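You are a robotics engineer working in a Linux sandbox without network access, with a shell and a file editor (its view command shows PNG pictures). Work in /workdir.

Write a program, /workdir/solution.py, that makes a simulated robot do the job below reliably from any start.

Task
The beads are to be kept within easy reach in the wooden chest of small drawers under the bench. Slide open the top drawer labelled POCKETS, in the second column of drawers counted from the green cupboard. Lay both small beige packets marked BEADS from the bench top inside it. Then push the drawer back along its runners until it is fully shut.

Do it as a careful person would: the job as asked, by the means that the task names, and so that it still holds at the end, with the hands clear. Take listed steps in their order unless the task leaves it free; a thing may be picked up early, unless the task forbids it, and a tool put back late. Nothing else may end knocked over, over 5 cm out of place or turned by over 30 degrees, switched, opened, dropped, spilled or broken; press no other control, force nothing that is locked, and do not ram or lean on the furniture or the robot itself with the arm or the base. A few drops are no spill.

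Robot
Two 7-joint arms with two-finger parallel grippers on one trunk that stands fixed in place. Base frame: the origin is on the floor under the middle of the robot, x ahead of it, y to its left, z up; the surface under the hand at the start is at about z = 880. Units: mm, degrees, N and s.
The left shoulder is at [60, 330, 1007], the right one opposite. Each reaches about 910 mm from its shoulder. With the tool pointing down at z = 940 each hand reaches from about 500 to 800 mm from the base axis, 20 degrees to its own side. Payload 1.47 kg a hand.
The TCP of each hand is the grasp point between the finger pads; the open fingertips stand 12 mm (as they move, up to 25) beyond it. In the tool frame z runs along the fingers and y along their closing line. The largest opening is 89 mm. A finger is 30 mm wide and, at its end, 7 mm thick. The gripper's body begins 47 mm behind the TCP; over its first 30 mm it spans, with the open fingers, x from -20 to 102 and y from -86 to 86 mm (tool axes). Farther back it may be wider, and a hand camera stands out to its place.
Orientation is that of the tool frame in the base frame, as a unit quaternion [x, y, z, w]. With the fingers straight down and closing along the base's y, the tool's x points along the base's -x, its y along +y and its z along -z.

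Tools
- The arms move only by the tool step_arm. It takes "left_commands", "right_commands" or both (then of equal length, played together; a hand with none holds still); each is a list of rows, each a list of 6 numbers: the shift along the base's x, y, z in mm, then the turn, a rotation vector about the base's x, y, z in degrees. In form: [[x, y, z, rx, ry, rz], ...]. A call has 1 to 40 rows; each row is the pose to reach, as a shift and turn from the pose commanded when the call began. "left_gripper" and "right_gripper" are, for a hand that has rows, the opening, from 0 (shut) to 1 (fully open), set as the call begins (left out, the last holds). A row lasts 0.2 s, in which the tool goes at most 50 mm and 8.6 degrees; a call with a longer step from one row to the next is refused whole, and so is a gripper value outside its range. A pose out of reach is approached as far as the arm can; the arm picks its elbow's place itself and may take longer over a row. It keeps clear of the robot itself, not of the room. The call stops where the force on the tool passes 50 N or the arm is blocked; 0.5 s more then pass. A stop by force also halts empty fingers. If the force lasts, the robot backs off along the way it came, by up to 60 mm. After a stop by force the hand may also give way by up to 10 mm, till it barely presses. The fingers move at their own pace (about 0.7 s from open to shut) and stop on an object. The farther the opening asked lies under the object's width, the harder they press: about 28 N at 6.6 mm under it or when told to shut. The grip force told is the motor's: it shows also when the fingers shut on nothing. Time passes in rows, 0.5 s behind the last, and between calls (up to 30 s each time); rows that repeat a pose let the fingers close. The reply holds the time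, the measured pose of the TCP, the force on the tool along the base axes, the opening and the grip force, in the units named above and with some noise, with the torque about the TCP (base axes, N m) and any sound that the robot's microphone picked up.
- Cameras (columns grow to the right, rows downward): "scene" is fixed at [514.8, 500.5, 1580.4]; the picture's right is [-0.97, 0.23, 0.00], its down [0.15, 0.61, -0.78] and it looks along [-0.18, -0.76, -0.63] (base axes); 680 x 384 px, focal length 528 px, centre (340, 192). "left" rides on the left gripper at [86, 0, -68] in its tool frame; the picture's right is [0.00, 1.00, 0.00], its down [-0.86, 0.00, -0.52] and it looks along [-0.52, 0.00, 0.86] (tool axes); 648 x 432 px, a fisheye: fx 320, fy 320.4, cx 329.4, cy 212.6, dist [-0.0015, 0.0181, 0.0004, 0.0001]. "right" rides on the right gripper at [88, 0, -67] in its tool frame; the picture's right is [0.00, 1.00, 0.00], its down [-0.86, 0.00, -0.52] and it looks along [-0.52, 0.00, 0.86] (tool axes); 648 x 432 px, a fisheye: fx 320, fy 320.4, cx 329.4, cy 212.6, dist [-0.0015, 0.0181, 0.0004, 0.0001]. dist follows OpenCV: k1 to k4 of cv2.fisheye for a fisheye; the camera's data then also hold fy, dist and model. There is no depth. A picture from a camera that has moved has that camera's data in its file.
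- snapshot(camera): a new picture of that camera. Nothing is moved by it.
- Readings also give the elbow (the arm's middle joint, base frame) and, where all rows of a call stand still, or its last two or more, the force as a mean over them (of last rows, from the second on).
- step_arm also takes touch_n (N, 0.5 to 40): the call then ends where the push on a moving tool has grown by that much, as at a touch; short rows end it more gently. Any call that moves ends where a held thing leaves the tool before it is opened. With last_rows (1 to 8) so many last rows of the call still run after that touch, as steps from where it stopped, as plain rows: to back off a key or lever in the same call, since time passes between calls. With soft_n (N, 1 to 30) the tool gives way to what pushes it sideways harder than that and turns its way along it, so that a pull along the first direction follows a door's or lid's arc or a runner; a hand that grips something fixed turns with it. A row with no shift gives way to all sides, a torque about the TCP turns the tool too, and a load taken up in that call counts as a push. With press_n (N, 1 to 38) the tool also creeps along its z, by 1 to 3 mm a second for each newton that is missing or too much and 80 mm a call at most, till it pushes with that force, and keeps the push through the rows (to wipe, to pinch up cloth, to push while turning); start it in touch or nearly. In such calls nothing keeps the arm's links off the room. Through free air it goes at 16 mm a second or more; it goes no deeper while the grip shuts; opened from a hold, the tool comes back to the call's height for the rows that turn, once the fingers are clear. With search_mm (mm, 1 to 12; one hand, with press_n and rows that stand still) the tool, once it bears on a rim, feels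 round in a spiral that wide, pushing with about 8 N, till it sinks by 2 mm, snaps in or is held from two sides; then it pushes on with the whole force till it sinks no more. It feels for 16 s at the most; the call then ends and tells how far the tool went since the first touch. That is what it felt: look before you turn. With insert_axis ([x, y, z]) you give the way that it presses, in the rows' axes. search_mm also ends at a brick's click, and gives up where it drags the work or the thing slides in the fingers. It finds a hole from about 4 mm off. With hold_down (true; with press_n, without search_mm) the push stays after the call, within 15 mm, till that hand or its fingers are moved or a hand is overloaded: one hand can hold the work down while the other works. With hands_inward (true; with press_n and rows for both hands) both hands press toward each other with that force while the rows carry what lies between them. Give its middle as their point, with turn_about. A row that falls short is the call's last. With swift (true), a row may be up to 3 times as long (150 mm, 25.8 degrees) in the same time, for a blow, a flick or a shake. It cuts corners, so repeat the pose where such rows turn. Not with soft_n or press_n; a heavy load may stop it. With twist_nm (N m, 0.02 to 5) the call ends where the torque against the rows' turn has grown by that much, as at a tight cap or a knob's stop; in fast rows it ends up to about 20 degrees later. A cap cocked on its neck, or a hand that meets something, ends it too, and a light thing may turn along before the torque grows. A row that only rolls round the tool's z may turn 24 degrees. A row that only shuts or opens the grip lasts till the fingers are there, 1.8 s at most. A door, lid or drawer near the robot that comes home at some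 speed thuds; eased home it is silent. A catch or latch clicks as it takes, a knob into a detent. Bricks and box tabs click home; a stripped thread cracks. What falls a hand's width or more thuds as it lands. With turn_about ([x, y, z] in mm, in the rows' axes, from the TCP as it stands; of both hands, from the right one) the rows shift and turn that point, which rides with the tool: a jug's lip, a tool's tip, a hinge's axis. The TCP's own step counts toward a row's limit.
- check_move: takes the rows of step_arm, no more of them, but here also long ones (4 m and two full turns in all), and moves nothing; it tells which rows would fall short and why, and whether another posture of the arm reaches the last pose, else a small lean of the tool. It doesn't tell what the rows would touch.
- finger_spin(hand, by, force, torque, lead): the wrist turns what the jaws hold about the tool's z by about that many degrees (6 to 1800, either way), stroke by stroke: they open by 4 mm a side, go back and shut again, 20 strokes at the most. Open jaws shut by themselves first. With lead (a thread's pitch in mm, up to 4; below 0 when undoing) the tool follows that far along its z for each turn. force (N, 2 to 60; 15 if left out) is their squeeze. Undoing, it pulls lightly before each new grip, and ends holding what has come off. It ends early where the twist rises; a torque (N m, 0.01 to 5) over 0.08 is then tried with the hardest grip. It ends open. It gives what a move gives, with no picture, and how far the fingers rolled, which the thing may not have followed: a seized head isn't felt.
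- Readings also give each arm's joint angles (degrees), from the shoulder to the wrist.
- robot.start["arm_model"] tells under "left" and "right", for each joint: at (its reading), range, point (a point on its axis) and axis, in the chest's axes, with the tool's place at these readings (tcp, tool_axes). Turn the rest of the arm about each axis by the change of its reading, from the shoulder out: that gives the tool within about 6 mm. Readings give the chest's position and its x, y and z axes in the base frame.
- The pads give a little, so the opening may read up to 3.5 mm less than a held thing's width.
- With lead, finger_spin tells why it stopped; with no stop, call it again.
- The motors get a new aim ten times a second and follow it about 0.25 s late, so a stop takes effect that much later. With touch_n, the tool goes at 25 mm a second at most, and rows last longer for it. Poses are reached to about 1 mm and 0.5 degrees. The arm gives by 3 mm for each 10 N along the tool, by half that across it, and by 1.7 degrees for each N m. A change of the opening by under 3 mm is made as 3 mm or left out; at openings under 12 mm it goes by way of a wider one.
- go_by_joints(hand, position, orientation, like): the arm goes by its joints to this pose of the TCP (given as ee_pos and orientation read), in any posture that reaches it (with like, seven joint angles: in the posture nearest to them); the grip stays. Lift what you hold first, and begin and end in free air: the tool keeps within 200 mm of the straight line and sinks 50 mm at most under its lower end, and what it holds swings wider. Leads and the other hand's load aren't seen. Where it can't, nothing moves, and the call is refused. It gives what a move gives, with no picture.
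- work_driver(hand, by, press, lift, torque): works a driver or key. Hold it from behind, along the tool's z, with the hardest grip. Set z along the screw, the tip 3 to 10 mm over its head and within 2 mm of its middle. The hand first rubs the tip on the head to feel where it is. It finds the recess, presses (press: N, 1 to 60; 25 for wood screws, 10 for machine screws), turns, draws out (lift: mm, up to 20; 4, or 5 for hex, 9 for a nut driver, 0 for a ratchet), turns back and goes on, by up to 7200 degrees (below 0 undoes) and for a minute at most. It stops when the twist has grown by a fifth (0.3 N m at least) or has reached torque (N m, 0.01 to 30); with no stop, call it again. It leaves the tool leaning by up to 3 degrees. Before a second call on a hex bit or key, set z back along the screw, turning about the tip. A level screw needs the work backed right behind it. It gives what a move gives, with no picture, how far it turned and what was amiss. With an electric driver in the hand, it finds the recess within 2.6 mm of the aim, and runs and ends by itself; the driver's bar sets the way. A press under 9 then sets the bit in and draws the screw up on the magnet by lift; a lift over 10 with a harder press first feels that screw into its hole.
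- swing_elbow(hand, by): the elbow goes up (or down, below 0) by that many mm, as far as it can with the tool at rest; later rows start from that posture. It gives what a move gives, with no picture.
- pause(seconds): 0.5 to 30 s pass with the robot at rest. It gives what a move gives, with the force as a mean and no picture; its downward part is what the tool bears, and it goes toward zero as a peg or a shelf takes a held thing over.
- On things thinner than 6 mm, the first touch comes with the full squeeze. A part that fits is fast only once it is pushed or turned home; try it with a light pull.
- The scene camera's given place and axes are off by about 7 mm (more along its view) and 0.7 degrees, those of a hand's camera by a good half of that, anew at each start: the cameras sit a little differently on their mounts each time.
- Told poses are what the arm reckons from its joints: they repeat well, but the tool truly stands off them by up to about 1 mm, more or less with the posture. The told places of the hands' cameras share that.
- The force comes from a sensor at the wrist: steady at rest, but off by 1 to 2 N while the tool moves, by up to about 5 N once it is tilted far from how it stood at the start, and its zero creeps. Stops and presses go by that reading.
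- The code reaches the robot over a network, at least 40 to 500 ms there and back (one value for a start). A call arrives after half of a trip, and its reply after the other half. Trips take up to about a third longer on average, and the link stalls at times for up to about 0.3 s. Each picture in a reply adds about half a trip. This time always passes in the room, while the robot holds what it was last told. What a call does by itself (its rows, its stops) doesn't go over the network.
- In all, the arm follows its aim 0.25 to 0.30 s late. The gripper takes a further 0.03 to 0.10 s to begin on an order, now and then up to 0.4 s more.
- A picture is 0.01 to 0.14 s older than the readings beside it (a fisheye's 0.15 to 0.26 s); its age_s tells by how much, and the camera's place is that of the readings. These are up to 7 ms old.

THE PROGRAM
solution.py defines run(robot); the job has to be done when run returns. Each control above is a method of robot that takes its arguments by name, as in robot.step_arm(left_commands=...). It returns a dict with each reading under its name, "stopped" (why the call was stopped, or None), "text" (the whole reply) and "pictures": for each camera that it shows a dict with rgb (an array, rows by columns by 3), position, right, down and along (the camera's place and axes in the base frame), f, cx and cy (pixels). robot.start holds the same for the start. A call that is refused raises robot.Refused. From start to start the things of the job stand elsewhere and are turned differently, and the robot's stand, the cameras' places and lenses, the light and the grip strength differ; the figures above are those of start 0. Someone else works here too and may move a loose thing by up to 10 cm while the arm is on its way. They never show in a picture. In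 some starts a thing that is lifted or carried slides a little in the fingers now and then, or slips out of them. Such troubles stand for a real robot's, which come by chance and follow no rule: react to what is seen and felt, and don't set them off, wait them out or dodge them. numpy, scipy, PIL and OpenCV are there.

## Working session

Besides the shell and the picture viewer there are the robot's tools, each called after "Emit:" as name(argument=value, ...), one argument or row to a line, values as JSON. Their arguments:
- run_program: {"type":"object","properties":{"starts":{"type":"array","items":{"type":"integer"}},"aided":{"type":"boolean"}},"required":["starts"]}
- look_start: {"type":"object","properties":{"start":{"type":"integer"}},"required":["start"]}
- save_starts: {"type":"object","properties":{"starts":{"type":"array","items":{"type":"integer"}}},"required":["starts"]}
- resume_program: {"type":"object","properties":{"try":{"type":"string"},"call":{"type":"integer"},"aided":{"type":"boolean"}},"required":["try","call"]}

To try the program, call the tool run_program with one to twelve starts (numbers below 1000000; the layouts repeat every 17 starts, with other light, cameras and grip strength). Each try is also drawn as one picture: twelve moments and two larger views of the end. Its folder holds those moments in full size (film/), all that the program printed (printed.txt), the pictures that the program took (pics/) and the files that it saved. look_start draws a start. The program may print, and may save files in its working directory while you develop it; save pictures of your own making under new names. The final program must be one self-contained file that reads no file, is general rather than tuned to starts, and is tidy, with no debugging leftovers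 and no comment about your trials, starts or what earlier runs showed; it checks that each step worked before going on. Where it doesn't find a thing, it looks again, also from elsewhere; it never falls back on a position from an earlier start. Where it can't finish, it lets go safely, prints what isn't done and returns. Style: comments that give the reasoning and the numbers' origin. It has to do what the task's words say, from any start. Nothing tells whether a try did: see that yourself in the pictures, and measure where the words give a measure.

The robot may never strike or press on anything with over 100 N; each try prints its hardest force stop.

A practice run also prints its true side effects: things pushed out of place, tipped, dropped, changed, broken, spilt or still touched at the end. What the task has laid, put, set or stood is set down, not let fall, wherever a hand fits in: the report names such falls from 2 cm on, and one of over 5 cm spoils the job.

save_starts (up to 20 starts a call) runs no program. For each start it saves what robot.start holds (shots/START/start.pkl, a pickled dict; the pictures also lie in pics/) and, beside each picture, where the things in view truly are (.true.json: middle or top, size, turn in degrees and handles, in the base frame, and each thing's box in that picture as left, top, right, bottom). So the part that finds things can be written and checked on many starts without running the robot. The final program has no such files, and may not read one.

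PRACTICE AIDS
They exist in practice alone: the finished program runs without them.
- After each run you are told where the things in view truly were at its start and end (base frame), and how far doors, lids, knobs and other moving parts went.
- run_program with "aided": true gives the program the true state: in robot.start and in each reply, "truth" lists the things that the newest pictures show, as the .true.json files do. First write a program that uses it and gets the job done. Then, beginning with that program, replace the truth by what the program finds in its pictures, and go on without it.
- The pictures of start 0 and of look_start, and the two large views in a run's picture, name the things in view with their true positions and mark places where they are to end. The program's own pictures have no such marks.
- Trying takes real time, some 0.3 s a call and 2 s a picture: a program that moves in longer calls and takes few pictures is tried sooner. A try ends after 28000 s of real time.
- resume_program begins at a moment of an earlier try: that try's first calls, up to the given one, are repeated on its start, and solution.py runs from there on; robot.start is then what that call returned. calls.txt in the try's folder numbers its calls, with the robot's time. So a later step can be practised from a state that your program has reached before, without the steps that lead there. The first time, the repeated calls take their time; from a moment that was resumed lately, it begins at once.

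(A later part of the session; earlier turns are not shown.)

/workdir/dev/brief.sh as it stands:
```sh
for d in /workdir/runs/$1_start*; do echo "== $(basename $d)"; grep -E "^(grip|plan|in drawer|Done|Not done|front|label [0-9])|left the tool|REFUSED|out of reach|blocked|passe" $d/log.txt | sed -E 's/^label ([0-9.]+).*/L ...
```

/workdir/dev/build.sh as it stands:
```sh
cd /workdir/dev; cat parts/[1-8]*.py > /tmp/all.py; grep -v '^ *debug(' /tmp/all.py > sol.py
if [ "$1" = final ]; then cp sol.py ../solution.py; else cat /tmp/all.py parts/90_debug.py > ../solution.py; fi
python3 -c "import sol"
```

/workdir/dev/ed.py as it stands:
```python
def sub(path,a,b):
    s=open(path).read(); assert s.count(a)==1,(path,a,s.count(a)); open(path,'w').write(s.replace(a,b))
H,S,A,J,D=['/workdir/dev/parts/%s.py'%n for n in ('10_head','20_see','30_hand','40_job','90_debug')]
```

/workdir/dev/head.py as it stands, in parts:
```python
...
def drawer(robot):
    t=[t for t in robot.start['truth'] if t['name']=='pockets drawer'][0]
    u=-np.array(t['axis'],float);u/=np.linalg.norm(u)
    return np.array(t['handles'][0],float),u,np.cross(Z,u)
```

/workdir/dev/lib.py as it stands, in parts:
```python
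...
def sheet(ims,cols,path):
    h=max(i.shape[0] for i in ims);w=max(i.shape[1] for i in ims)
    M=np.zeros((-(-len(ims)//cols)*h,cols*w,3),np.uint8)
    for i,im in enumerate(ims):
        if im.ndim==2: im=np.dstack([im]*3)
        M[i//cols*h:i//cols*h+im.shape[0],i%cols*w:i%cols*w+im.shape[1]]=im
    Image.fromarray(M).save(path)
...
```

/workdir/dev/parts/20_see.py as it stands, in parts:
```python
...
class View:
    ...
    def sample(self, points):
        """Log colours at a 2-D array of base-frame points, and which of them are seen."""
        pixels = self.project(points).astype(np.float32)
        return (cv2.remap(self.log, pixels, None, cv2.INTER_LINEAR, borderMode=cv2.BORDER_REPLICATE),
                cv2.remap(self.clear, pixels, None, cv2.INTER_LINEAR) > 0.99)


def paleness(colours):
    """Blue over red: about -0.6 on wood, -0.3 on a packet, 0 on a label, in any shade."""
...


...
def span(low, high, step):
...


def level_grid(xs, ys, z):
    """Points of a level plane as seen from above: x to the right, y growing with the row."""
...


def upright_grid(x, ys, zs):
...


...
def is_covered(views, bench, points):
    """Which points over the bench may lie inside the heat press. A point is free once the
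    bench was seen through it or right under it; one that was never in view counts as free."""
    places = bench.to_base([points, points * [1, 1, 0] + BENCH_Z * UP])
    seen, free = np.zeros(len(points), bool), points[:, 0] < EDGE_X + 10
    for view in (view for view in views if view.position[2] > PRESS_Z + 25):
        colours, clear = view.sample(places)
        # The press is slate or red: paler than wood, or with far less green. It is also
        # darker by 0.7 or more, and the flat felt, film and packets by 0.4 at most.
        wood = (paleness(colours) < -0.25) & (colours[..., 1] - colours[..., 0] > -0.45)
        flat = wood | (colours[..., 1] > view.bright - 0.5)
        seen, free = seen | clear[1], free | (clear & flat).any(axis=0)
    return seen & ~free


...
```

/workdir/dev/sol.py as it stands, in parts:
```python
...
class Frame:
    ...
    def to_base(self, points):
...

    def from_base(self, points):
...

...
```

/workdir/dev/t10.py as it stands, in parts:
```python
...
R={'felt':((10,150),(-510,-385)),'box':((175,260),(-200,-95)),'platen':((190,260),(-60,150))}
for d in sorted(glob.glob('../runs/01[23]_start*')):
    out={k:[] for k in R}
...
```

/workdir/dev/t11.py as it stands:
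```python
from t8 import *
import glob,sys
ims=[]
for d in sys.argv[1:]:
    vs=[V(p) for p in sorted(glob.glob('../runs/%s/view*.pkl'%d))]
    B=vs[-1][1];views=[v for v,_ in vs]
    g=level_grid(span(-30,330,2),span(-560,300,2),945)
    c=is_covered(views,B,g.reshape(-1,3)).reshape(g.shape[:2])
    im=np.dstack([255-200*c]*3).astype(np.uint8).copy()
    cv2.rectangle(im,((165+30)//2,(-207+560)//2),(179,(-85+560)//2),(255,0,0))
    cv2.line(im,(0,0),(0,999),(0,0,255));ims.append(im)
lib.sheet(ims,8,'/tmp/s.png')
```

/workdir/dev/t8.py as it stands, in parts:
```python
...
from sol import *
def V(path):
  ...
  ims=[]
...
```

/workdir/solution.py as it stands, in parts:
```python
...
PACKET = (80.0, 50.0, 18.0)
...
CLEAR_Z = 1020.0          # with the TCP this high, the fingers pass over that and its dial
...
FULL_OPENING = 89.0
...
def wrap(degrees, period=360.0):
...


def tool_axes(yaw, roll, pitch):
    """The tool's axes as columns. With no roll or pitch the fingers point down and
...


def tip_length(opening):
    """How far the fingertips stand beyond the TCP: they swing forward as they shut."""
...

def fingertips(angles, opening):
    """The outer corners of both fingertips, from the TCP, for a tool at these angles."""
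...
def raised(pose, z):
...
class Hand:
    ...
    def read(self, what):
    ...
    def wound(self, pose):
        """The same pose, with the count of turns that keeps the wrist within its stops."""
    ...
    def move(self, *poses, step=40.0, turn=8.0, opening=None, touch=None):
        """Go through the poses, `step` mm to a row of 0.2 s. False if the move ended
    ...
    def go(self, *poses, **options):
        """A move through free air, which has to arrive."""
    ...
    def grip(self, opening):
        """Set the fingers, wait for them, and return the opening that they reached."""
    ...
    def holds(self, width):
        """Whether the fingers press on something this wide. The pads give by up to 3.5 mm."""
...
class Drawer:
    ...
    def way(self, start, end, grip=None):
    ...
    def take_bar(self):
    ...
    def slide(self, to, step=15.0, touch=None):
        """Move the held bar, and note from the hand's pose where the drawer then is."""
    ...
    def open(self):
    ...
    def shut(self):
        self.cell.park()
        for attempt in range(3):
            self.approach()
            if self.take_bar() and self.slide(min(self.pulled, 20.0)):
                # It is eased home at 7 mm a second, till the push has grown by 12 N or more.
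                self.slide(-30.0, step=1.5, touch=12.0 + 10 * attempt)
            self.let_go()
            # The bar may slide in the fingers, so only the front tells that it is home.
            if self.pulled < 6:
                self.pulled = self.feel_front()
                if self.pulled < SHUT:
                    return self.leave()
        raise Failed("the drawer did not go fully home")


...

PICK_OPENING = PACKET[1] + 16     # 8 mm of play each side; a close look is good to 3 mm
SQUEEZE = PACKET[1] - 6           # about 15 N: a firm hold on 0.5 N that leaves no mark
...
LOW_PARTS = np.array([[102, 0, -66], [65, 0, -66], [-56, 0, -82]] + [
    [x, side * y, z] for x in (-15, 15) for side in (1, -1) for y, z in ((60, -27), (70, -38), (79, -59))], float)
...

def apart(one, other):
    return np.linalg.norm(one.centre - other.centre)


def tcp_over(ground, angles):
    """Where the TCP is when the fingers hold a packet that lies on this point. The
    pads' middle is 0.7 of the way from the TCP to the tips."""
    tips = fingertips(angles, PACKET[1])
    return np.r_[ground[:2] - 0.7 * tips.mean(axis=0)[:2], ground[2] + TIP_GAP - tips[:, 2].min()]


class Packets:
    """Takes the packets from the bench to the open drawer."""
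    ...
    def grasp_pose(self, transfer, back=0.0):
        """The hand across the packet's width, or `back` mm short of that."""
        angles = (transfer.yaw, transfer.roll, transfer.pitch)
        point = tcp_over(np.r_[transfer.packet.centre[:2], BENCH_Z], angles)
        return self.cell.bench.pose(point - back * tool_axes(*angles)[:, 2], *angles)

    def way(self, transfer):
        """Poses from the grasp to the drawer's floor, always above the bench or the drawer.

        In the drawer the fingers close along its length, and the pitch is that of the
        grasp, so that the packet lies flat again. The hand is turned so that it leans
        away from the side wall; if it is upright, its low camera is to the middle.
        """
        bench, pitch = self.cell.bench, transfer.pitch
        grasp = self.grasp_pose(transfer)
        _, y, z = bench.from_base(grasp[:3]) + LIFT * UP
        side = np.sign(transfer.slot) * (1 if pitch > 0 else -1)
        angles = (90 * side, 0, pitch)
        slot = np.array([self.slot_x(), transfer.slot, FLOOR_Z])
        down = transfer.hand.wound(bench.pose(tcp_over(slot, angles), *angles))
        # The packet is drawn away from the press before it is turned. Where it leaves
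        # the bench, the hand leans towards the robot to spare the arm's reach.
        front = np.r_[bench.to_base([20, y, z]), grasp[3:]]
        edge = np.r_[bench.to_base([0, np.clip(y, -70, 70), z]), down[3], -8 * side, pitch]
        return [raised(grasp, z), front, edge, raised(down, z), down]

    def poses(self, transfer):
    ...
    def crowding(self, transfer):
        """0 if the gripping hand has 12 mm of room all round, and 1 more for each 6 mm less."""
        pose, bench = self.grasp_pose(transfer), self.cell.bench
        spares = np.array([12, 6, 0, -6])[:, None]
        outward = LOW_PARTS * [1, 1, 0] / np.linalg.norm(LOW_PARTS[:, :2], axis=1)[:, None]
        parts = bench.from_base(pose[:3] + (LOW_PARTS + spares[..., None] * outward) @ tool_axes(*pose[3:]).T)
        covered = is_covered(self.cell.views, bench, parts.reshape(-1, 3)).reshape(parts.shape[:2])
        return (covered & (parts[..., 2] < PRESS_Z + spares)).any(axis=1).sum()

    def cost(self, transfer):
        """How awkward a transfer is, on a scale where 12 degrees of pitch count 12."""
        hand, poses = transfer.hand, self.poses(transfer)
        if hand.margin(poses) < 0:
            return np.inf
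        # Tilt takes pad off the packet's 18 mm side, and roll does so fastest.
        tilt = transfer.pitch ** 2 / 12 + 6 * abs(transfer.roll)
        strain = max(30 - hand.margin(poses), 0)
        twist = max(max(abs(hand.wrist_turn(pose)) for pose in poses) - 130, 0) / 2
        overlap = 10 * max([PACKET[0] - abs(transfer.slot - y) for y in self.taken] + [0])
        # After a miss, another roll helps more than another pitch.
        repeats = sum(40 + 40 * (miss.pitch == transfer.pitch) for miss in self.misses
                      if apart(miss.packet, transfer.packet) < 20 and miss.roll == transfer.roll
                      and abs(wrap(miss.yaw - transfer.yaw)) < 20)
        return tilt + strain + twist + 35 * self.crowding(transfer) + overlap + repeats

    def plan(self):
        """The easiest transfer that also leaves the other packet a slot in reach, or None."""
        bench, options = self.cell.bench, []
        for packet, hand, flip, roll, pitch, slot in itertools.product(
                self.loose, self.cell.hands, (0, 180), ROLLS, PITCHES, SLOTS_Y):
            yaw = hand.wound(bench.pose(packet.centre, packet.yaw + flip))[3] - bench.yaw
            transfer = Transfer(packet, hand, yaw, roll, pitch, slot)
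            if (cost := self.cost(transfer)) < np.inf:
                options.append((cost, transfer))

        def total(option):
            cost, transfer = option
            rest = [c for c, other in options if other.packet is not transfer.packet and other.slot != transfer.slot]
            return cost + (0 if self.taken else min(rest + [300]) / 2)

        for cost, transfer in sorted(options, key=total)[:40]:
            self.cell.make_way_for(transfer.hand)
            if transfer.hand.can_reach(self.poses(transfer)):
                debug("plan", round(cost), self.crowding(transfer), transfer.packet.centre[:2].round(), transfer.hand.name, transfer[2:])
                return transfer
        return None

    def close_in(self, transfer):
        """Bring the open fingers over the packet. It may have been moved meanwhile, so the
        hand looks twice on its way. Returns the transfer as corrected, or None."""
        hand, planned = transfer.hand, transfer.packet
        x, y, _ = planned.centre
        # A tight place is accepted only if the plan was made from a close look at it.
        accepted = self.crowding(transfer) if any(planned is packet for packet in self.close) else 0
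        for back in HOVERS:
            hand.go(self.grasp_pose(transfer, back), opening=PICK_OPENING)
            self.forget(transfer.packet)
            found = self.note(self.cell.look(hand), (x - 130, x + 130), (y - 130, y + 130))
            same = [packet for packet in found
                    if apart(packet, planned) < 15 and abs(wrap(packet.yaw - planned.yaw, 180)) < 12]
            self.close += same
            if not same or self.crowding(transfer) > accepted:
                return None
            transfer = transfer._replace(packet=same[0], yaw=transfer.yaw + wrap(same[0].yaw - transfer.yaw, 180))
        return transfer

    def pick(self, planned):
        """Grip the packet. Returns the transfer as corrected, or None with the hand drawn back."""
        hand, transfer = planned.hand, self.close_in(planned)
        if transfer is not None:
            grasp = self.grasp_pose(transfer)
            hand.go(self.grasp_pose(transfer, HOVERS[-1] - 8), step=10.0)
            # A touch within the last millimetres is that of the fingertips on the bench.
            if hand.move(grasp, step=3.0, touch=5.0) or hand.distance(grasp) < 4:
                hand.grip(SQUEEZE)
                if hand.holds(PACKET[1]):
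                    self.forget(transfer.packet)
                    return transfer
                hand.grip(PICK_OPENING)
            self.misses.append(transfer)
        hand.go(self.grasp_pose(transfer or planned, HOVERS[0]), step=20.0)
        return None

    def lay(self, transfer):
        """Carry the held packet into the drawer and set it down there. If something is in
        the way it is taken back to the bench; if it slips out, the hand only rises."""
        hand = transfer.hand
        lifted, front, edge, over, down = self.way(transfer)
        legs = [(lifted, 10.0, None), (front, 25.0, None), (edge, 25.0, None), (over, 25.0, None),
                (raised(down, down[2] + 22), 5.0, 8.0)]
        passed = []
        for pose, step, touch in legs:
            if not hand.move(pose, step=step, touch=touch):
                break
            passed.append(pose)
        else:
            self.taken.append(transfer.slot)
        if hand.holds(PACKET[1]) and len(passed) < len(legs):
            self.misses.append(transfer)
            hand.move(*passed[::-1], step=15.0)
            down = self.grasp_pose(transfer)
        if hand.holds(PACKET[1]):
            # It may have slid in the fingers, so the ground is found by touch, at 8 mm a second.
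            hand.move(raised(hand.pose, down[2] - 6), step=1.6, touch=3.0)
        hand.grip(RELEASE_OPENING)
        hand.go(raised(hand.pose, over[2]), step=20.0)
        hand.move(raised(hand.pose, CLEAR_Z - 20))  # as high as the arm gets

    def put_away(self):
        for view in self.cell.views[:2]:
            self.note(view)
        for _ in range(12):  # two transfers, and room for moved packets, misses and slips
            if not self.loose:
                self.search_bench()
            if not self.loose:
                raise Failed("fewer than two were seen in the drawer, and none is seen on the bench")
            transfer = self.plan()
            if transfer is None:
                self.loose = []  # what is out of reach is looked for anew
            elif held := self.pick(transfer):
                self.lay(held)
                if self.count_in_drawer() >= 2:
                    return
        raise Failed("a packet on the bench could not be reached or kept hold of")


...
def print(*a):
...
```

View /tmp/s.png

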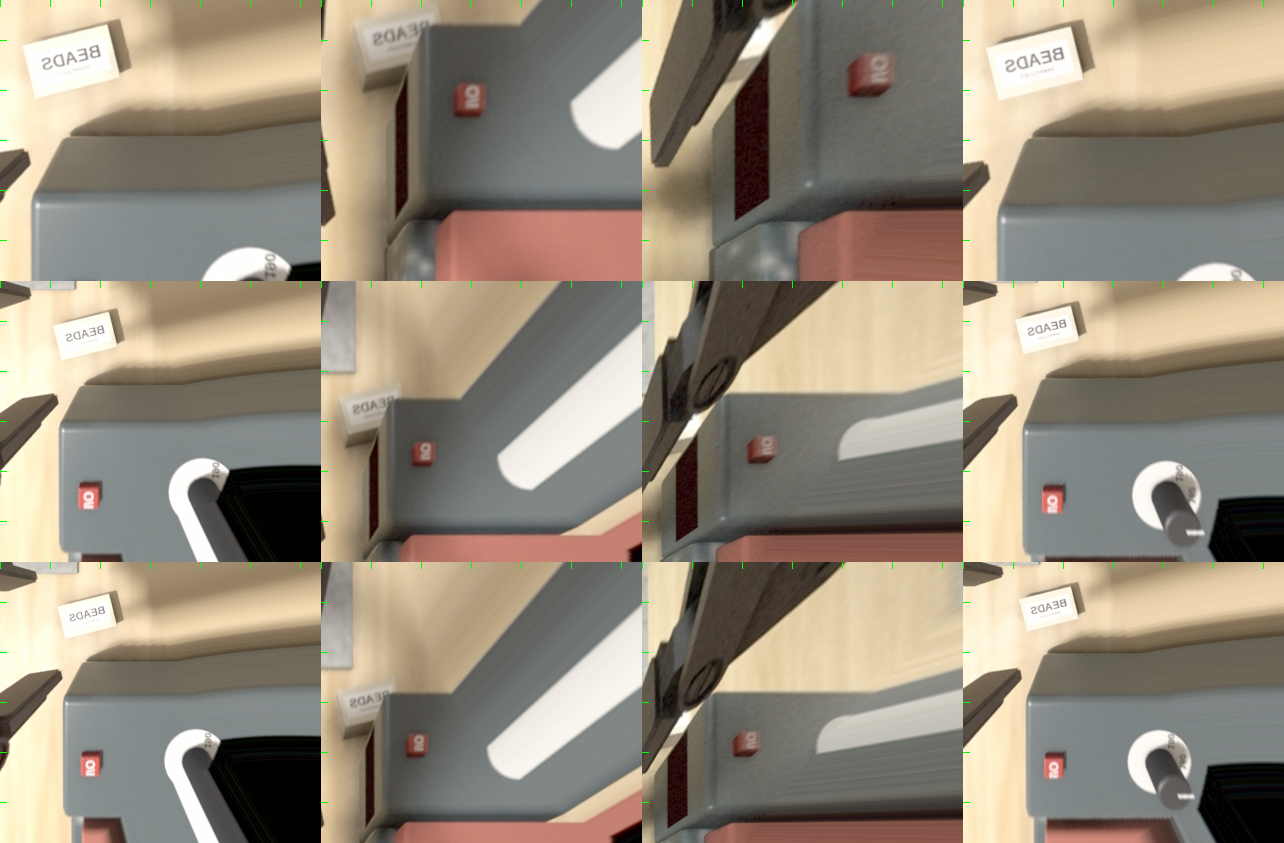

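```bash
cd /workdir/dev; sed -i 's/c=is_covered(views,B,g.reshape(-1,3)).reshape(g.shape\[:2\])/c=np.array([is_covered(views,B,r) for r in g])/' t11.py; python3 t11.py 012_start3 013_start3 013_start10 013_start8 012_start5 012_start1 013_start9 012_start13
```

```text
(no output)
```

View /tmp/s.png

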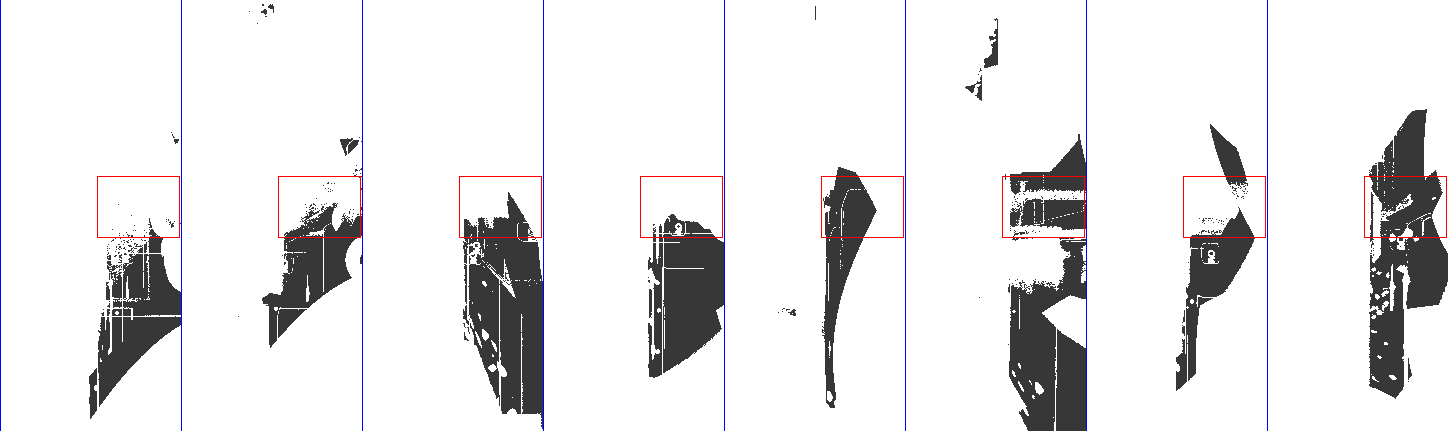

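```bash
cd /workdir/dev; cat > t12.py <<'E'
from t8 import *
import glob
im=np.full((500,700,3),255,np.uint8)
rng=np.random.default_rng(0)
def put(c,ref,col):
    c=c[rng.permutation(len(c))[:60]]
    for p in c:
        x=int((p[1]-ref+2.5)*230);y=int((0.4-paleness(p))*330)
        cv2.circle(im,(x,y),1,col,-1)
for d in sorted(glob.glob('../runs/01[23]_start*')):
    for p in sorted(glob.glob(d+'/view*.pkl')):
        v,B=V(p)
        if v.position[2]<985 or B is None: continue
        cam=B.from_base(v.position)
        sets=[(level_grid(span(0,150,5),span(-360,200,5),880),(230,170,0)),(level_grid(span(175,260,5),span(-200,-95,5),960),(0,0,255))]
        if cam[0]<150: sets.append((upright_grid(165,span(-200,-95,5),span(886,955,5)),(255,0,0)))
        if cam[1]<-220: sets.append((np.stack(np.broadcast_arrays(span(170,300,5)[None],-207.,span(886,955,5)[:,None]),-1),(0,160,0)))
        sets.append((level_grid(span(10,150,5),span(-510,-385,5),884),(150,150,150)))
        for g,col in sets:
            c,cl=v.sample(B.to_base(g));put(c[cl],v.bright,col)
for b in (-2,-1.5,-1,-0.5,0): cv2.line(im,(int((b+2.5)*230),0),(int((b+2.5)*230),499),(0,0,0));cv2.putText(im,str(b),(int((b+2.5)*230),12),0,.4,(0,0,0))
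for q in (0,-.25,-.5,-.75): cv2.line(im,(0,int((.4-q)*330)),(699,int((.4-q)*330)),(0,0,0));cv2.putText(im,str(q),(0,int((.4-q)*330)),0,.4,(0,0,0))
lib.sheet([im],1,'/tmp/s.png')
E
python3 t12.py
```

```text
(no output)
```

View /tmp/s.png

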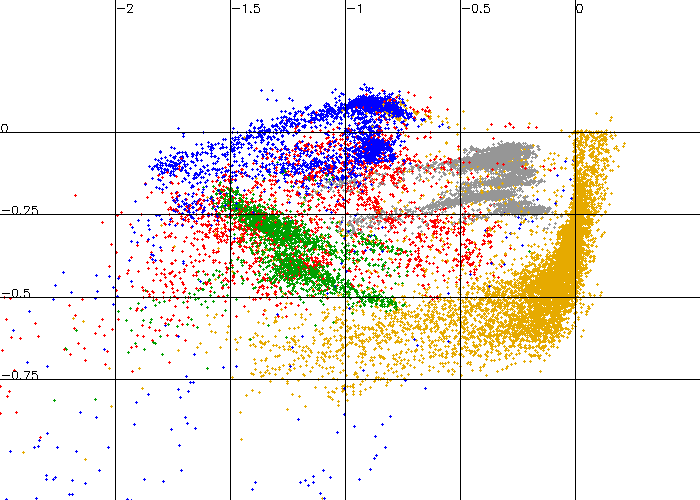

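```bash
cd /workdir/dev; python3 - <<'E'
from ed import *
sub(S,'''        # The press is slate or red: paler than wood, or with far less green. It is also
        # darker by 0.7 or more, and the flat felt, film and packets by 0.4 at most.
        wood = (paleness(colours) < -0.25) & (colours[..., 1] - colours[..., 0] > -0.45)
        flat = wood | (colours[..., 1] > view.bright - 0.5)
''','''        # The press is darker than the lit bench by 0.5 or more; felt, film and packets are
        # not. Shaded wood is as dark, but deeper in colour than slate and greener than red.
        shaded_wood = (paleness(colours) < -0.52) & (colours[..., 1] - colours[..., 0] > -0.45)
        flat = shaded_wood | (colours[..., 1] > view.bright - 0.42)
''')
E
sh build.sh;python3 t11.py 012_start3 013_start3 013_start10 013_start8 012_start5 012_start1 013_start9 012_start13
```

```text
(no output)
```

View /tmp/s.png

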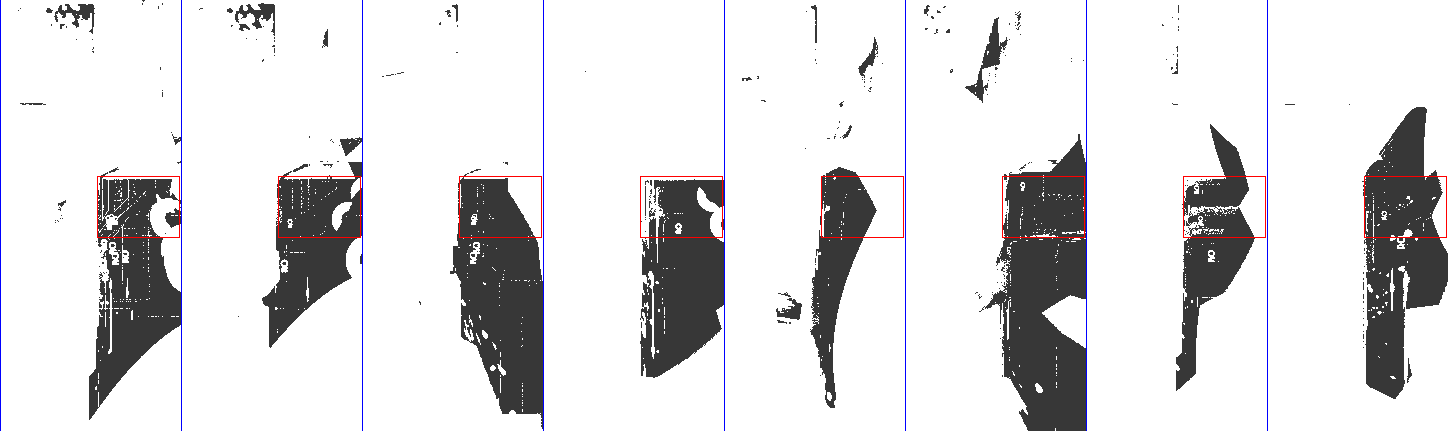

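```bash
cd /workdir/dev; sh build.sh; cat >> ../solution.py <<'E'

import os
print(os.getcwd())
ROLLS = (13, -13)
E
```

```text
(no output)
```

Emit:
run_program(
  starts=[20,21],
)

```text
start 20: the program ran to its end; ended at 298 s after 125 calls; force stops 0; side effects: none; picture: runs/014_start20/film.png
truly, at the start (base frame, mm): pockets drawer middle [755.0, 169.0, 732.0], slid to 0.0 (shut 0.0, open 328.0); sealed beads packet middle [593.0, 74.0, 889.0], turned 88.0 degrees; sealed beads packet middle [733.0, -112.0, 889.0], turned 166.0 degrees; stiff felt sleeve middle [640.0, -280.0, 882.0], turned -90.0 degrees; heat press power key middle [750.0, 20.0, 967.0], slid to -0.0 (shut 0.0, open 3.0)
truly, at the end (base frame, mm): pockets drawer middle [755.0, 169.0, 732.0], slid to 0.0 (shut 0.0, open 328.0); sealed beads packet middle [711.0, 117.0, 708.0], turned 92.0 degrees; sealed beads packet middle [710.0, 218.0, 708.0], turned -92.0 degrees; transfer film middle [640.0, 640.0, 880.0], turned -90.0 degrees; transfer film middle [640.0, 540.0, 880.0], turned -90.0 degrees
truly, parts that move: pockets drawer slides from 0 (shut) to 328 (open) mm: 0 at the start, 0 to 269.5 on the way, 0 at the end; heat press power key slides from 0 (shut) to 3 (open) mm: -0 at the start, -0 to -0 on the way, -0 at the end; heat press heat dial turns from 0 (shut) to 120 (open) degrees: 60 at the start, 60 to 60 on the way, 60 at the end; collars drawer slides from 0 (shut) to 328 (open) mm: 0 at the start, 0 to 0 on the way, 0 at the end; hooks drawer slides from 0 (shut) to 328 (open) mm: 0 at the start, 0 to 0 on the way, 0 at the end; wax drawer slides from 0 (shut) to 328 (open) mm: 0 at the start, 0 to 0 on the way, 0 at the end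; polish drawer slides from 0 (shut) to 328 (open) mm: 0 at the start, 0 to 0 on the way, 0 at the end; chalk drawer slides from 0 (shut) to 328 (open) mm: 0 at the start, 0 to 0 on the way, 0 at the end

start 21: the program ran to its end; ended at 275 s after 139 calls; force stops 0; side effects: none; picture: runs/014_start21/film.png
truly, at the start (base frame, mm): pockets drawer middle [705.0, 169.0, 732.0], slid to 0.0 (shut 0.0, open 328.0); sealed beads packet middle [576.0, 115.0, 889.0], turned -77.0 degrees; sealed beads packet middle [596.0, -67.0, 889.0], turned 26.0 degrees; transfer film middle [590.0, 540.0, 880.0], turned -90.0 degrees; heat press power key middle [700.0, 20.0, 967.0], slid to -0.0 (shut 0.0, open 3.0); transfer film middle [590.0, 640.0, 880.0], turned -90.0 degrees; stiff felt sleeve middle [590.0, -280.0, 882.0], turned -90.0 degrees; heat press platen middle [840.0, 230.0, 1139.0], turned to 0.0 degrees (shut 42.0, open 0.0); hooks drawer middle [706.0, 429.0, 732.0], slid to 0.0 (shut 0.0, open 328.0); heat press heat dial middle [800.0, 20.0, 975.0], turned to 60.0 degrees (shut 0.0, open 120.0); snap fastener middle [570.0, 770.0, 883.0], turned 180.0 degrees; snap fastener middle [610.0, 770.0, 883.0], turned 180.0 degrees
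truly, at the end (base frame, mm): pockets drawer middle [705.0, 169.0, 732.0], slid to 0.0 (shut 0.0, open 328.0); sealed beads packet middle [657.0, 218.0, 708.0], turned -89.0 degrees; sealed beads packet middle [660.0, 117.0, 708.0], turned 90.0 degrees; transfer film middle [590.0, 640.0, 880.0], turned -90.0 degrees; transfer film middle [590.0, 540.0, 880.0], turned -90.0 degrees; dusty loafer middle [590.0, -830.0, 922.0], turned 180.0 degrees; stiff felt sleeve middle [590.0, -500.0, 882.0], turned -90.0 degrees
truly, parts that move: pockets drawer slides from 0 (shut) to 328 (open) mm: 0 at the start, 0 to 269.7 on the way, 0 at the end; heat press power key slides from 0 (shut) to 3 (open) mm: -0 at the start, -0 to -0 on the way, -0 at the end; heat press platen turns from 42 (shut) to 0 (open) degrees: 0 at the start, 0 to 0 on the way, 0 at the end; hooks drawer slides from 0 (shut) to 328 (open) mm: 0 at the start, 0 to 0 on the way, 0 at the end; heat press heat dial turns from 0 (shut) to 120 (open) degrees: 60 at the start, 60 to 60 on the way, 60 at the end; collars drawer slides from 0 (shut) to 328 (open) mm: 0 at the start, 0 to 0 on the way, 0 at the end; wax drawer slides from 0 (shut) to 328 (open) mm: 0 at the start, 0 to 0 on the way, 0 at the end; polish drawer slides from 0 (shut) to 328 (open) mm: 0 at the start, 0 to 0 on the way, 0 at the end
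```

```bash
cd /workdir/dev; head -1 ../runs/014_start20/log.txt; sh brief.sh 014 1200; grep -E "w(4[0-9]|5[0-4])\.|TOUCH|^plan" ../runs/014_start20/log.txt | sed -E 's/ q\[[^]]*\]//' | cut -c1-150
```

```text
/workdir/runs/014_start20
== 014_start20
grip right (1, 0) -51;L0.89;F-2.23;plan 90 0 [ 166. -281.] right ((-13.99), 13, 12, 50.0);D1;plan 78 0 [ 33. -91.] left ((87.99), -13, 0, -50.0);plan 78 0 [ 31. -95.] left ((-91.99), 13, 0, -50.0);plan 97 0 [ 39. -94.] left ((-91.99), -13, 12, -50.0);D2;L0.86;F0.33;DONE;

== 014_start21
grip right (1, 0) -52;L0.86;F-0.80;plan 78 0 [  86. -239.] left ((25.0), -13, 0, -50.0);plan 78 0 [  88. -236.] right ((26.00), 13, 0, -50.0);D1;plan 88 0 [ 67. -56.] right ((-76.0), 13, 0, 50.0);plan 90 0 [ 66. -54.] left ((103.00), -13, 12, 50.0);D2;L0.83;F-0.01;DONE;

  [15] 42s r [559.4, 167.3, 742.2] F[-0.8, -0.4, -0.1] w27.6/0 stopped in row 28 (right hand): TOUCH
plan 90 0 [ 166. -281.] right ((-13.99), 13, 12, 50.0)
  [38] 95s r [728.1, -114.5, 914.8] F[-0.2, 0.1, 0.5] w50.8/17
  [39] 97s r [727.7, -114.7, 946.6] F[0.0, 0.2, -0.8] w50.8/17
  [40] 99s r [581.8, -115.3, 946.3] F[-0.4, 0.2, -0.7] w50.8/16
  [41] 103s r [560.0, 98.3, 946.1] F[-0.3, 0.3, -0.7] w50.8/18
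  [42] 106s r [438.6, 213.8, 947.2] F[0.0, 0.0, -0.8] w50.8/17
  [43] 115s r [438.2, 213.6, 749.3] F[0.2, -0.1, -0.4] w50.8/17
  [44] 117s r [439.8, 213.5, 739.1] F[-0.3, 0.0, 0.2] w50.8/17 stopped in row 9 (right hand): TOUCH
plan 78 0 [ 33. -91.] left ((87.99), -13, 0, -50.0)
  [64] 158s l [589.5, 72.5, 915.2] F[-0.1, 0.3, 3.7] w43.9/1
plan 78 0 [ 31. -95.] left ((-91.99), 13, 0, -50.0)
  [77] 183s l [597.2, 73.1, 915.3] F[-0.7, 0.0, 3.6] w44.4/1
plan 97 0 [ 39. -94.] left ((-91.99), -13, 12, -50.0)
  [89] 204s l [612.9, 76.6, 914.7] F[0.2, 0.0, -0.1] w50.8/16
  [90] 206s l [613.4, 76.6, 946.8] F[0.0, -0.1, -0.7] w50.8/17
  [91] 208s l [581.3, 76.4, 946.0] F[-0.1, -0.2, -0.6] w50.8/16
  [92] 209s l [561.1, 96.8, 946.0] F[0.1, -0.1, -0.8] w50.8/17
  [93] 211s l [439.1, 119.8, 945.8] F[0.3, -0.1, -0.7] w50.8/16
  [94] 220s l [440.0, 120.0, 749.1] F[-0.1, -0.2, -0.8] w50.8/16
  [95] 223s l [439.7, 120.1, 739.0] F[0.4, 0.2, 0.1] w50.8/16 stopped in row 8 (left hand): TOUCH
  [115] 273s r [553.1, 166.0, 747.7] F[0.1, -1.0, 0.8] w9.7/28 heard: thud stopped in row 23 (right hand): TOUCH
  [119] 283s r [559.0, 167.6, 744.1] F[-0.4, 0.0, -0.3] w28.3/0 stopped in row 24 (right hand): TOUCH
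```

```bash
cd /workdir/runs; grep -H "heard" 01[1-4]_*/log.txt | sed -E 's/ q\[[^]]*\]//' | cut -c1-190; tail -22 014_start20/log.txt | sed -E 's/ q\[[^]]*\]//' | cut -c1-160; grep -h "^plan" 01[1-4]_*/log.txt | awk '{print}' | wc -l
```

```text
011_start15/log.txt:  [83] 202s r [505.2, 119.6, 745.9] F[2.6, 2.1, 0.8] w9.6/27 heard: thud stopped in row 26 (right hand): TOUCH
012_start0/log.txt:  [98] 182s r [580.7, -272.2, 747.2] F[-2.7, 1.2, -0.9] w9.7/28 heard: thud stopped in row 22 (right hand): TOUCH
012_start11/log.txt:  [89] 179s l [475.3, -308.3, 746.9] F[-0.4, 0.6, 0.1] w9.6/28 heard: thud stopped in row 22 (left hand): TOUCH
013_start4/log.txt:  [84] 183s r [502.7, 166.1, 747.2] F[-2.7, -0.4, 2.9] w9.6/28 heard: thud stopped in row 23 (right hand): TOUCH
013_start8/log.txt:  [121] 241s r [554.0, 169.6, 746.8] F[2.9, -0.8, -0.2] w9.6/28 heard: thud stopped in row 24 (right hand): TOUCH
013_start9/log.txt:  [94] 220s r [553.4, 216.8, 746.9] F[0.7, -0.4, -0.5] w9.7/28 heard: thud stopped in row 25 (right hand): TOUCH
014_start20/log.txt:  [115] 273s r [553.1, 166.0, 747.7] F[0.1, -1.0, 0.8] w9.7/28 heard: thud stopped in row 23 (right hand): TOUCH
014_start21/log.txt:  [129] 252s r [503.4, 168.3, 747.4] F[0.2, -0.3, 1.5] w9.7/28 heard: thud stopped in row 24 (right hand): TOUCH
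  [108] 254s r [250.2, 165.8, 800.4] F[0.0, 0.4, 0.0] w28.3/0
  [110] snap right
label 0.86 [-240.1    2.4  776.5]
label at [-240.1    2.4  776.5]
  [111] 258s r [267.4, 166.2, 776.2] F[0.1, 0.6, -0.4] w28.3/0
  [112] 260s r [284.5, 166.5, 751.9] F[-0.2, 0.2, -0.2] w28.3/0
  [113] 262s r [285.0, 166.5, 752.4] F[1.1, 1.0, 2.2] w9.7/28
  [114] 267s r [528.1, 166.0, 747.7] F[-6.5, -5.0, 3.5] w9.7/28
pulled 24.12
  [115] 273s r [553.1, 166.0, 747.7] F[0.1, -1.0, 0.8] w9.7/28 heard: thud stopped in row 23 (right hand): TOUCH
pulled -0.87
  [116] 274s r [553.1, 166.0, 747.7] F[0.4, -0.6, 0.1] w9.7/28
  [117] 276s r [553.1, 166.0, 747.7] F[-0.4, 0.1, -0.4] w28.3/0
  [118] 277s r [539.8, 167.6, 755.8] F[0.1, 0.2, -0.5] w28.3/0
  [119] 283s r [559.0, 167.6, 744.1] F[-0.4, 0.0, -0.3] w28.3/0 stopped in row 24 (right hand): TOUCH
front felt 0.33
  [120] 286s r [439.1, 166.3, 813.6] F[0.3, 0.0, -0.2] w28.3/0
  [121] 288s r [440.3, 66.2, 1020.7] F[0.2, 0.0, -0.3] w28.3/0
  [122] 291s r [439.8, 66.7, 1020.2] F[0.3, 0.1, -0.2] w28.3/0
  [124] 296s r [249.6, -659.5, 1060.4] F[0.4, 0.3, -0.3] w28.3/0
  [125] 298s r [250.4, -658.9, 1059.4] F[-0.1, 0.0, -0.3] w28.3/0
Done: both packets were seen in the POCKETS drawer, and it was felt to be shut.
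59
```

```bash
cd /workdir/dev; python3 - <<'E'
from ed import *
a=open(J).read()
i=a.index('PICK_OPENING = PACKET[1] + 16');j=a.index('def apart(one, other):')
a=a[:i]+'''PLAY = 8.0                # each side of the packet on the way down; a close look is good to 3 mm
SQUEEZE = 6.0             # under the packet's size: about 16 N, firm on its 0.5 N and leaving no mark
TIP_GAP = 3.0             # fingertips above the ground, with the packet on it
HOVERS = (100.0, 40.0)    # the hand looks from this far back on its way in
LIFT = 32.0               # enough to pass over the other packet, and no more in case of a slip
OPEN_X = 20.0             # along this line the bench is clear of the press, and bears a whole packet
SLOTS_Y = (50.0, -50.0)   # end to end in the 218 mm wide drawer, with 20 mm gaps
# With more roll than this, the higher finger rides over the packet's 18 mm side.
ROLLS, PITCHES = (0, 8, -8), (0, 12, -12, 22, -22, 30)


class Transfer(namedtuple("Transfer", "packet hand yaw roll pitch slot")):
    """One way to move a packet: gripped across its width, to a slot in the drawer. With no
    slot it is gripped by its ends, and only drawn out from beside the press."""

    @property
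    def size(self):
        return PACKET[0] if self.slot is None else PACKET[1]

    @property
    def opening(self):
        return min(self.size + 2 * PLAY, FULL_OPENING)


def low_parts(opening):
    """The parts of the gripper that are low enough to meet the heat press (tool frame): the
    camera, the box opposite it, and the fingers' linkage up to the knuckles."""
    linkage = [[x, side * (opening / 2 + out), tip_length(opening) - back]
               for x in (-15, 15) for side in (1, -1) for out, back in ((27, 46), (37, 57), (46, 78))]
    return np.array([[102, 0, -66], [65, 0, -66], [-56, 0, -82], *linkage], float)


'''+a[j:]
open(J,'w').write(a)
sub(J,'''def tcp_over(ground, angles):''','''def tcp_over(ground, angles, size):''')
sub(J,'''    tips = fingertips(angles, PACKET[1])''','''    tips = fingertips(angles, size)''')
sub(J,'''"""The hand across the packet's width, or `back` mm short of that."""''','''"""The hand round the packet, or `back` mm short of that."""''')
sub(J,'''BENCH_Z], angles)
''','''BENCH_Z], angles, transfer.size)
''')
sub(J,'''        """Poses from the grasp to the drawer's floor, always above the bench or the drawer.
''','''        """Poses from the grasp to the packet's new place, always above the bench or the drawer.
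''')
sub(J,'''        side = np.sign(transfer.slot) * (1 if pitch > 0 else -1)
''','''        # The packet is drawn away from the press before it is turned.
        front = np.r_[bench.to_base([OPEN_X, y, z]), grasp[3:]]
        if transfer.slot is None:
            return [raised(grasp, z), front, raised(front, grasp[2])]
        side = np.sign(transfer.slot) * (1 if pitch > 0 else -1)
''')
sub(J,'''tcp_over(slot, angles), *angles))
        # The packet is drawn away from the press before it is turned. Where it leaves
        # the bench, the hand leans towards the robot to spare the arm's reach.
        front = np.r_[bench.to_base([20, y, z]), grasp[3:]]
''','''tcp_over(slot, angles, transfer.size), *angles))
        # Where it leaves the bench, the hand leans towards the robot to spare the arm's reach.
''')
sub(J,'''        outward = LOW_PARTS * [1, 1, 0] / np.linalg.norm(LOW_PARTS[:, :2], axis=1)[:, None]
        parts = bench.from_base(pose[:3] + (LOW_PARTS + spares[..., None] * outward) @ tool_axes(*pose[3:]).T)
''','''        outward = parts * [1, 1, 0] / np.linalg.norm(parts[:, :2], axis=1)[:, None]
        parts = bench.from_base(pose[:3] + (parts + spares[..., None] * outward) @ tool_axes(*pose[3:]).T)
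''')
sub(J,'''        pose, bench = self.grasp_pose(transfer), self.cell.bench
''','''        pose, bench, parts = self.grasp_pose(transfer), self.cell.bench, low_parts(transfer.opening)
''')
sub(J,'''        overlap = 10 * max([PACKET[0] - abs(transfer.slot - y) for y in self.taken] + [0])
''','''        if transfer.slot is None:  # a detour, and of no use to a packet in the open
            place = 90 if transfer.packet.centre[0] > OPEN_X + 40 else np.inf
        else:
            place = 10 * max([PACKET[0] - abs(transfer.slot - y) for y in self.taken] + [0])
''')
sub(J,"35 * self.crowding(transfer) + overlap + repeats","35 * self.crowding(transfer) + place + repeats")
sub(J,'''ROLLS, PITCHES, SLOTS_Y):
            yaw = hand.wound(bench.pose(packet.centre, packet.yaw + flip))[3] - bench.yaw
''','''ROLLS, PITCHES, (*SLOTS_Y, None)):
            yaw = hand.wound(bench.pose(packet.centre, packet.yaw + flip + 90 * (slot is None)))[3] - bench.yaw
''')
sub(J,"opening=PICK_OPENING)","opening=transfer.opening)")
sub(J,'''            transfer = transfer._replace(packet=same[0], yaw=transfer.yaw + wrap(same[0].yaw - transfer.yaw, 180))
''','''            turned = wrap(same[0].yaw - transfer.packet.yaw, 180)
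            transfer = transfer._replace(packet=same[0], yaw=transfer.yaw + turned)
''')
sub(J,'''                hand.grip(SQUEEZE)
                if hand.holds(PACKET[1]):
''','''                hand.grip(transfer.size - SQUEEZE)
                if hand.holds(transfer.size):
''')
sub(J,"hand.grip(PICK_OPENING)","hand.grip(transfer.opening)")
a=open(J).read()
i=a.index('    def lay(self, transfer):');j=a.index('    def put_away(self):')
a=a[:i]+'''    def lay(self, transfer):
        """Carry the held packet to its new place and set it down there. If something is in
        the way it is taken back to where it lay; if it slips out, the hand only rises."""
        hand = transfer.hand
        lifted, *across, down = self.way(transfer)
        legs = [(lifted, 10.0, None), *[(pose, 25.0, None) for pose in across],
                (raised(down, down[2] + 22), 5.0, 8.0)]
        passed = []
        for pose, step, touch in legs:
            if not hand.move(pose, step=step, touch=touch):
                break
            passed.append(pose)
        if len(passed) == len(legs) and transfer.slot is not None:
            self.taken.append(transfer.slot)
        if len(passed) < len(legs) and hand.holds(transfer.size):
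            self.misses.append(transfer)
            hand.move(*passed[::-1], step=15.0)
            down = self.grasp_pose(transfer)
        if hand.holds(transfer.size):
            # It may have slid in the fingers, so the ground is found by touch, at 8 mm a second.
            hand.move(raised(hand.pose, down[2] - 6), step=1.6, touch=3.0)
        hand.grip(transfer.size + 10)
        hand.go(raised(hand.pose, lifted[2]), step=20.0)
        hand.move(raised(hand.pose, CLEAR_Z - 20))  # as high as the arm gets

'''+a[j:]
open(J,'w').write(a)
sub(J,'''            if self.take_bar() and self.slide(min(self.pulled, 20.0)):
                # It is eased home at 7 mm a second, till the push has grown by 12 N or more.
                self.slide(-30.0, step=1.5, touch=12.0 + 10 * attempt)
''','''            if self.take_bar() and self.slide(min(self.pulled, 12.0)):
                # It is eased home at 4 mm a second, till the push has grown by 12 N or more.
                self.slide(-30.0, step=0.8, touch=12.0 + 10 * attempt)
''')
E
sh build.sh; cat >> ../solution.py <<'E'

_cost = Packets.cost
def _forced(s, t):
    c = _cost(s, t)
    return c + 200 * (t.slot is not None and t.packet.centre[0] > 60)
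Packets.cost = _forced
E
```

```text
(no output)
```

Emit:
run_program(
  starts=[20,22,32],
)

```text
start 20: the program ran to its end; ended at 313 s after 130 calls; force stops 0; side effects: none; picture: runs/015_start20/film.png
truly, at the start (base frame, mm): pockets drawer middle [755.0, 169.0, 732.0], slid to 0.0 (shut 0.0, open 328.0); sealed beads packet middle [593.0, 74.0, 889.0], turned 88.0 degrees; sealed beads packet middle [733.0, -112.0, 889.0], turned 166.0 degrees; stiff felt sleeve middle [640.0, -280.0, 882.0], turned -90.0 degrees; heat press power key middle [750.0, 20.0, 967.0], slid to -0.0 (shut 0.0, open 3.0)
truly, at the end (base frame, mm): pockets drawer middle [755.0, 169.0, 732.0], slid to 0.0 (shut 0.0, open 328.0); sealed beads packet middle [708.0, 215.0, 708.0], turned -90.0 degrees; sealed beads packet middle [709.0, 117.0, 708.0], turned -89.0 degrees; transfer film middle [640.0, 640.0, 880.0], turned -90.0 degrees; transfer film middle [640.0, 540.0, 880.0], turned -90.0 degrees
truly, parts that move: pockets drawer slides from 0 (shut) to 328 (open) mm: 0 at the start, 0 to 270.3 on the way, 0 at the end; heat press power key slides from 0 (shut) to 3 (open) mm: -0 at the start, -0 to -0 on the way, -0 at the end; heat press heat dial turns from 0 (shut) to 120 (open) degrees: 60 at the start, 60 to 60 on the way, 60 at the end; collars drawer slides from 0 (shut) to 328 (open) mm: 0 at the start, 0 to 0 on the way, 0 at the end; hooks drawer slides from 0 (shut) to 328 (open) mm: 0 at the start, 0 to 0 on the way, 0 at the end; wax drawer slides from 0 (shut) to 328 (open) mm: 0 at the start, 0 to 0 on the way, 0 at the end; polish drawer slides from 0 (shut) to 328 (open) mm: 0 at the start, 0 to 0 on the way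, 0 at the end; chalk drawer slides from 0 (shut) to 328 (open) mm: 0 at the start, 0 to 0 on the way, 0 at the end

start 22: the program ran to its end; ended at 312 s after 154 calls; force stops 0; side effects: none; picture: runs/015_start22/film.png
truly, at the start (base frame, mm): pockets drawer middle [755.0, 169.0, 732.0], slid to 0.0 (shut 0.0, open 328.0); sealed beads packet middle [644.0, 228.0, 889.0], turned 10.0 degrees; sealed beads packet middle [657.0, -106.0, 889.0], turned -164.0 degrees; stiff felt sleeve middle [640.0, -280.0, 882.0], turned -90.0 degrees; heat press power key middle [750.0, 20.0, 967.0], slid to -0.0 (shut 0.0, open 3.0)
truly, at the end (base frame, mm): pockets drawer middle [755.0, 169.0, 732.0], slid to 0.0 (shut 0.0, open 328.0); sealed beads packet middle [709.0, 219.0, 708.0], turned -90.0 degrees; sealed beads packet middle [709.0, 119.0, 708.0], turned 90.0 degrees; transfer film middle [640.0, 640.0, 880.0], turned -90.0 degrees; transfer film middle [640.0, 540.0, 880.0], turned -90.0 degrees
truly, parts that move: pockets drawer slides from 0 (shut) to 328 (open) mm: 0 at the start, 0 to 269.9 on the way, 0 at the end; heat press power key slides from 0 (shut) to 3 (open) mm: -0 at the start, -0 to -0 on the way, -0 at the end; heat press heat dial turns from 0 (shut) to 120 (open) degrees: 60 at the start, 60 to 60 on the way, 60 at the end; collars drawer slides from 0 (shut) to 328 (open) mm: 0 at the start, 0 to 0 on the way, 0 at the end; hooks drawer slides from 0 (shut) to 328 (open) mm: 0 at the start, 0 to 0 on the way, 0 at the end; wax drawer slides from 0 (shut) to 328 (open) mm: 0 at the start, 0 to 0 on the way, 0 at the end; polish drawer slides from 0 (shut) to 328 (open) mm: 0 at the start, 0 to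 0 on the way, 0 at the end; chalk drawer slides from 0 (shut) to 328 (open) mm: 0 at the start, 0 to 0 on the way, 0 at the end

start 32: the program ran to its end; ended at 344 s after 170 calls; force stops 0; side effects: none; picture: runs/015_start32/film.png
truly, at the start (base frame, mm): pockets drawer middle [705.0, 119.0, 732.0], slid to 0.0 (shut 0.0, open 328.0); sealed beads packet middle [572.0, -16.0, 889.0], turned -150.0 degrees; sealed beads packet middle [682.0, -184.0, 889.0], turned -108.0 degrees; stiff felt sleeve middle [590.0, -330.0, 882.0], turned -90.0 degrees; heat press power key middle [700.0, -30.0, 967.0], slid to -0.0 (shut 0.0, open 3.0); heat press heat dial middle [800.0, -30.0, 975.0], turned to 60.0 degrees (shut 0.0, open 120.0); stiff felt sleeve middle [590.0, -550.0, 882.0], turned -90.0 degrees
truly, at the end (base frame, mm): pockets drawer middle [705.0, 119.0, 732.0], slid to 0.0 (shut 0.0, open 328.0); sealed beads packet middle [659.0, 167.0, 708.0], turned -90.0 degrees; sealed beads packet middle [658.0, 68.0, 708.0], turned 90.0 degrees; transfer film middle [590.0, 590.0, 880.0], turned -90.0 degrees; stiff felt sleeve middle [590.0, -550.0, 882.0], turned -90.0 degrees; transfer film middle [590.0, 490.0, 880.0], turned -90.0 degrees; dusty loafer middle [590.0, -880.0, 922.0], turned 180.0 degrees
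truly, parts that move: pockets drawer slides from 0 (shut) to 328 (open) mm: 0 at the start, 0 to 269.3 on the way, 0 at the end; heat press power key slides from 0 (shut) to 3 (open) mm: -0 at the start, -0 to -0 on the way, -0 at the end; heat press heat dial turns from 0 (shut) to 120 (open) degrees: 60 at the start, 60 to 60 on the way, 60 at the end; collars drawer slides from 0 (shut) to 328 (open) mm: 0 at the start, 0 to 0 on the way, 0 at the end; wax drawer slides from 0 (shut) to 328 (open) mm: 0 at the start, 0 to 0 on the way, 0 at the end; hooks drawer slides from 0 (shut) to 328 (open) mm: 0 at the start, 0 to 0 on the way, 0 at the end; polish drawer slides from 0 (shut) to 328 (open) mm: 0 at the start, 0 to 0 on the way, 0 at the end; chalk drawer slides from 0 (shut) to 328 (open) mm: 0 at the start, 0 to 0 on the way, 0 at the end
```

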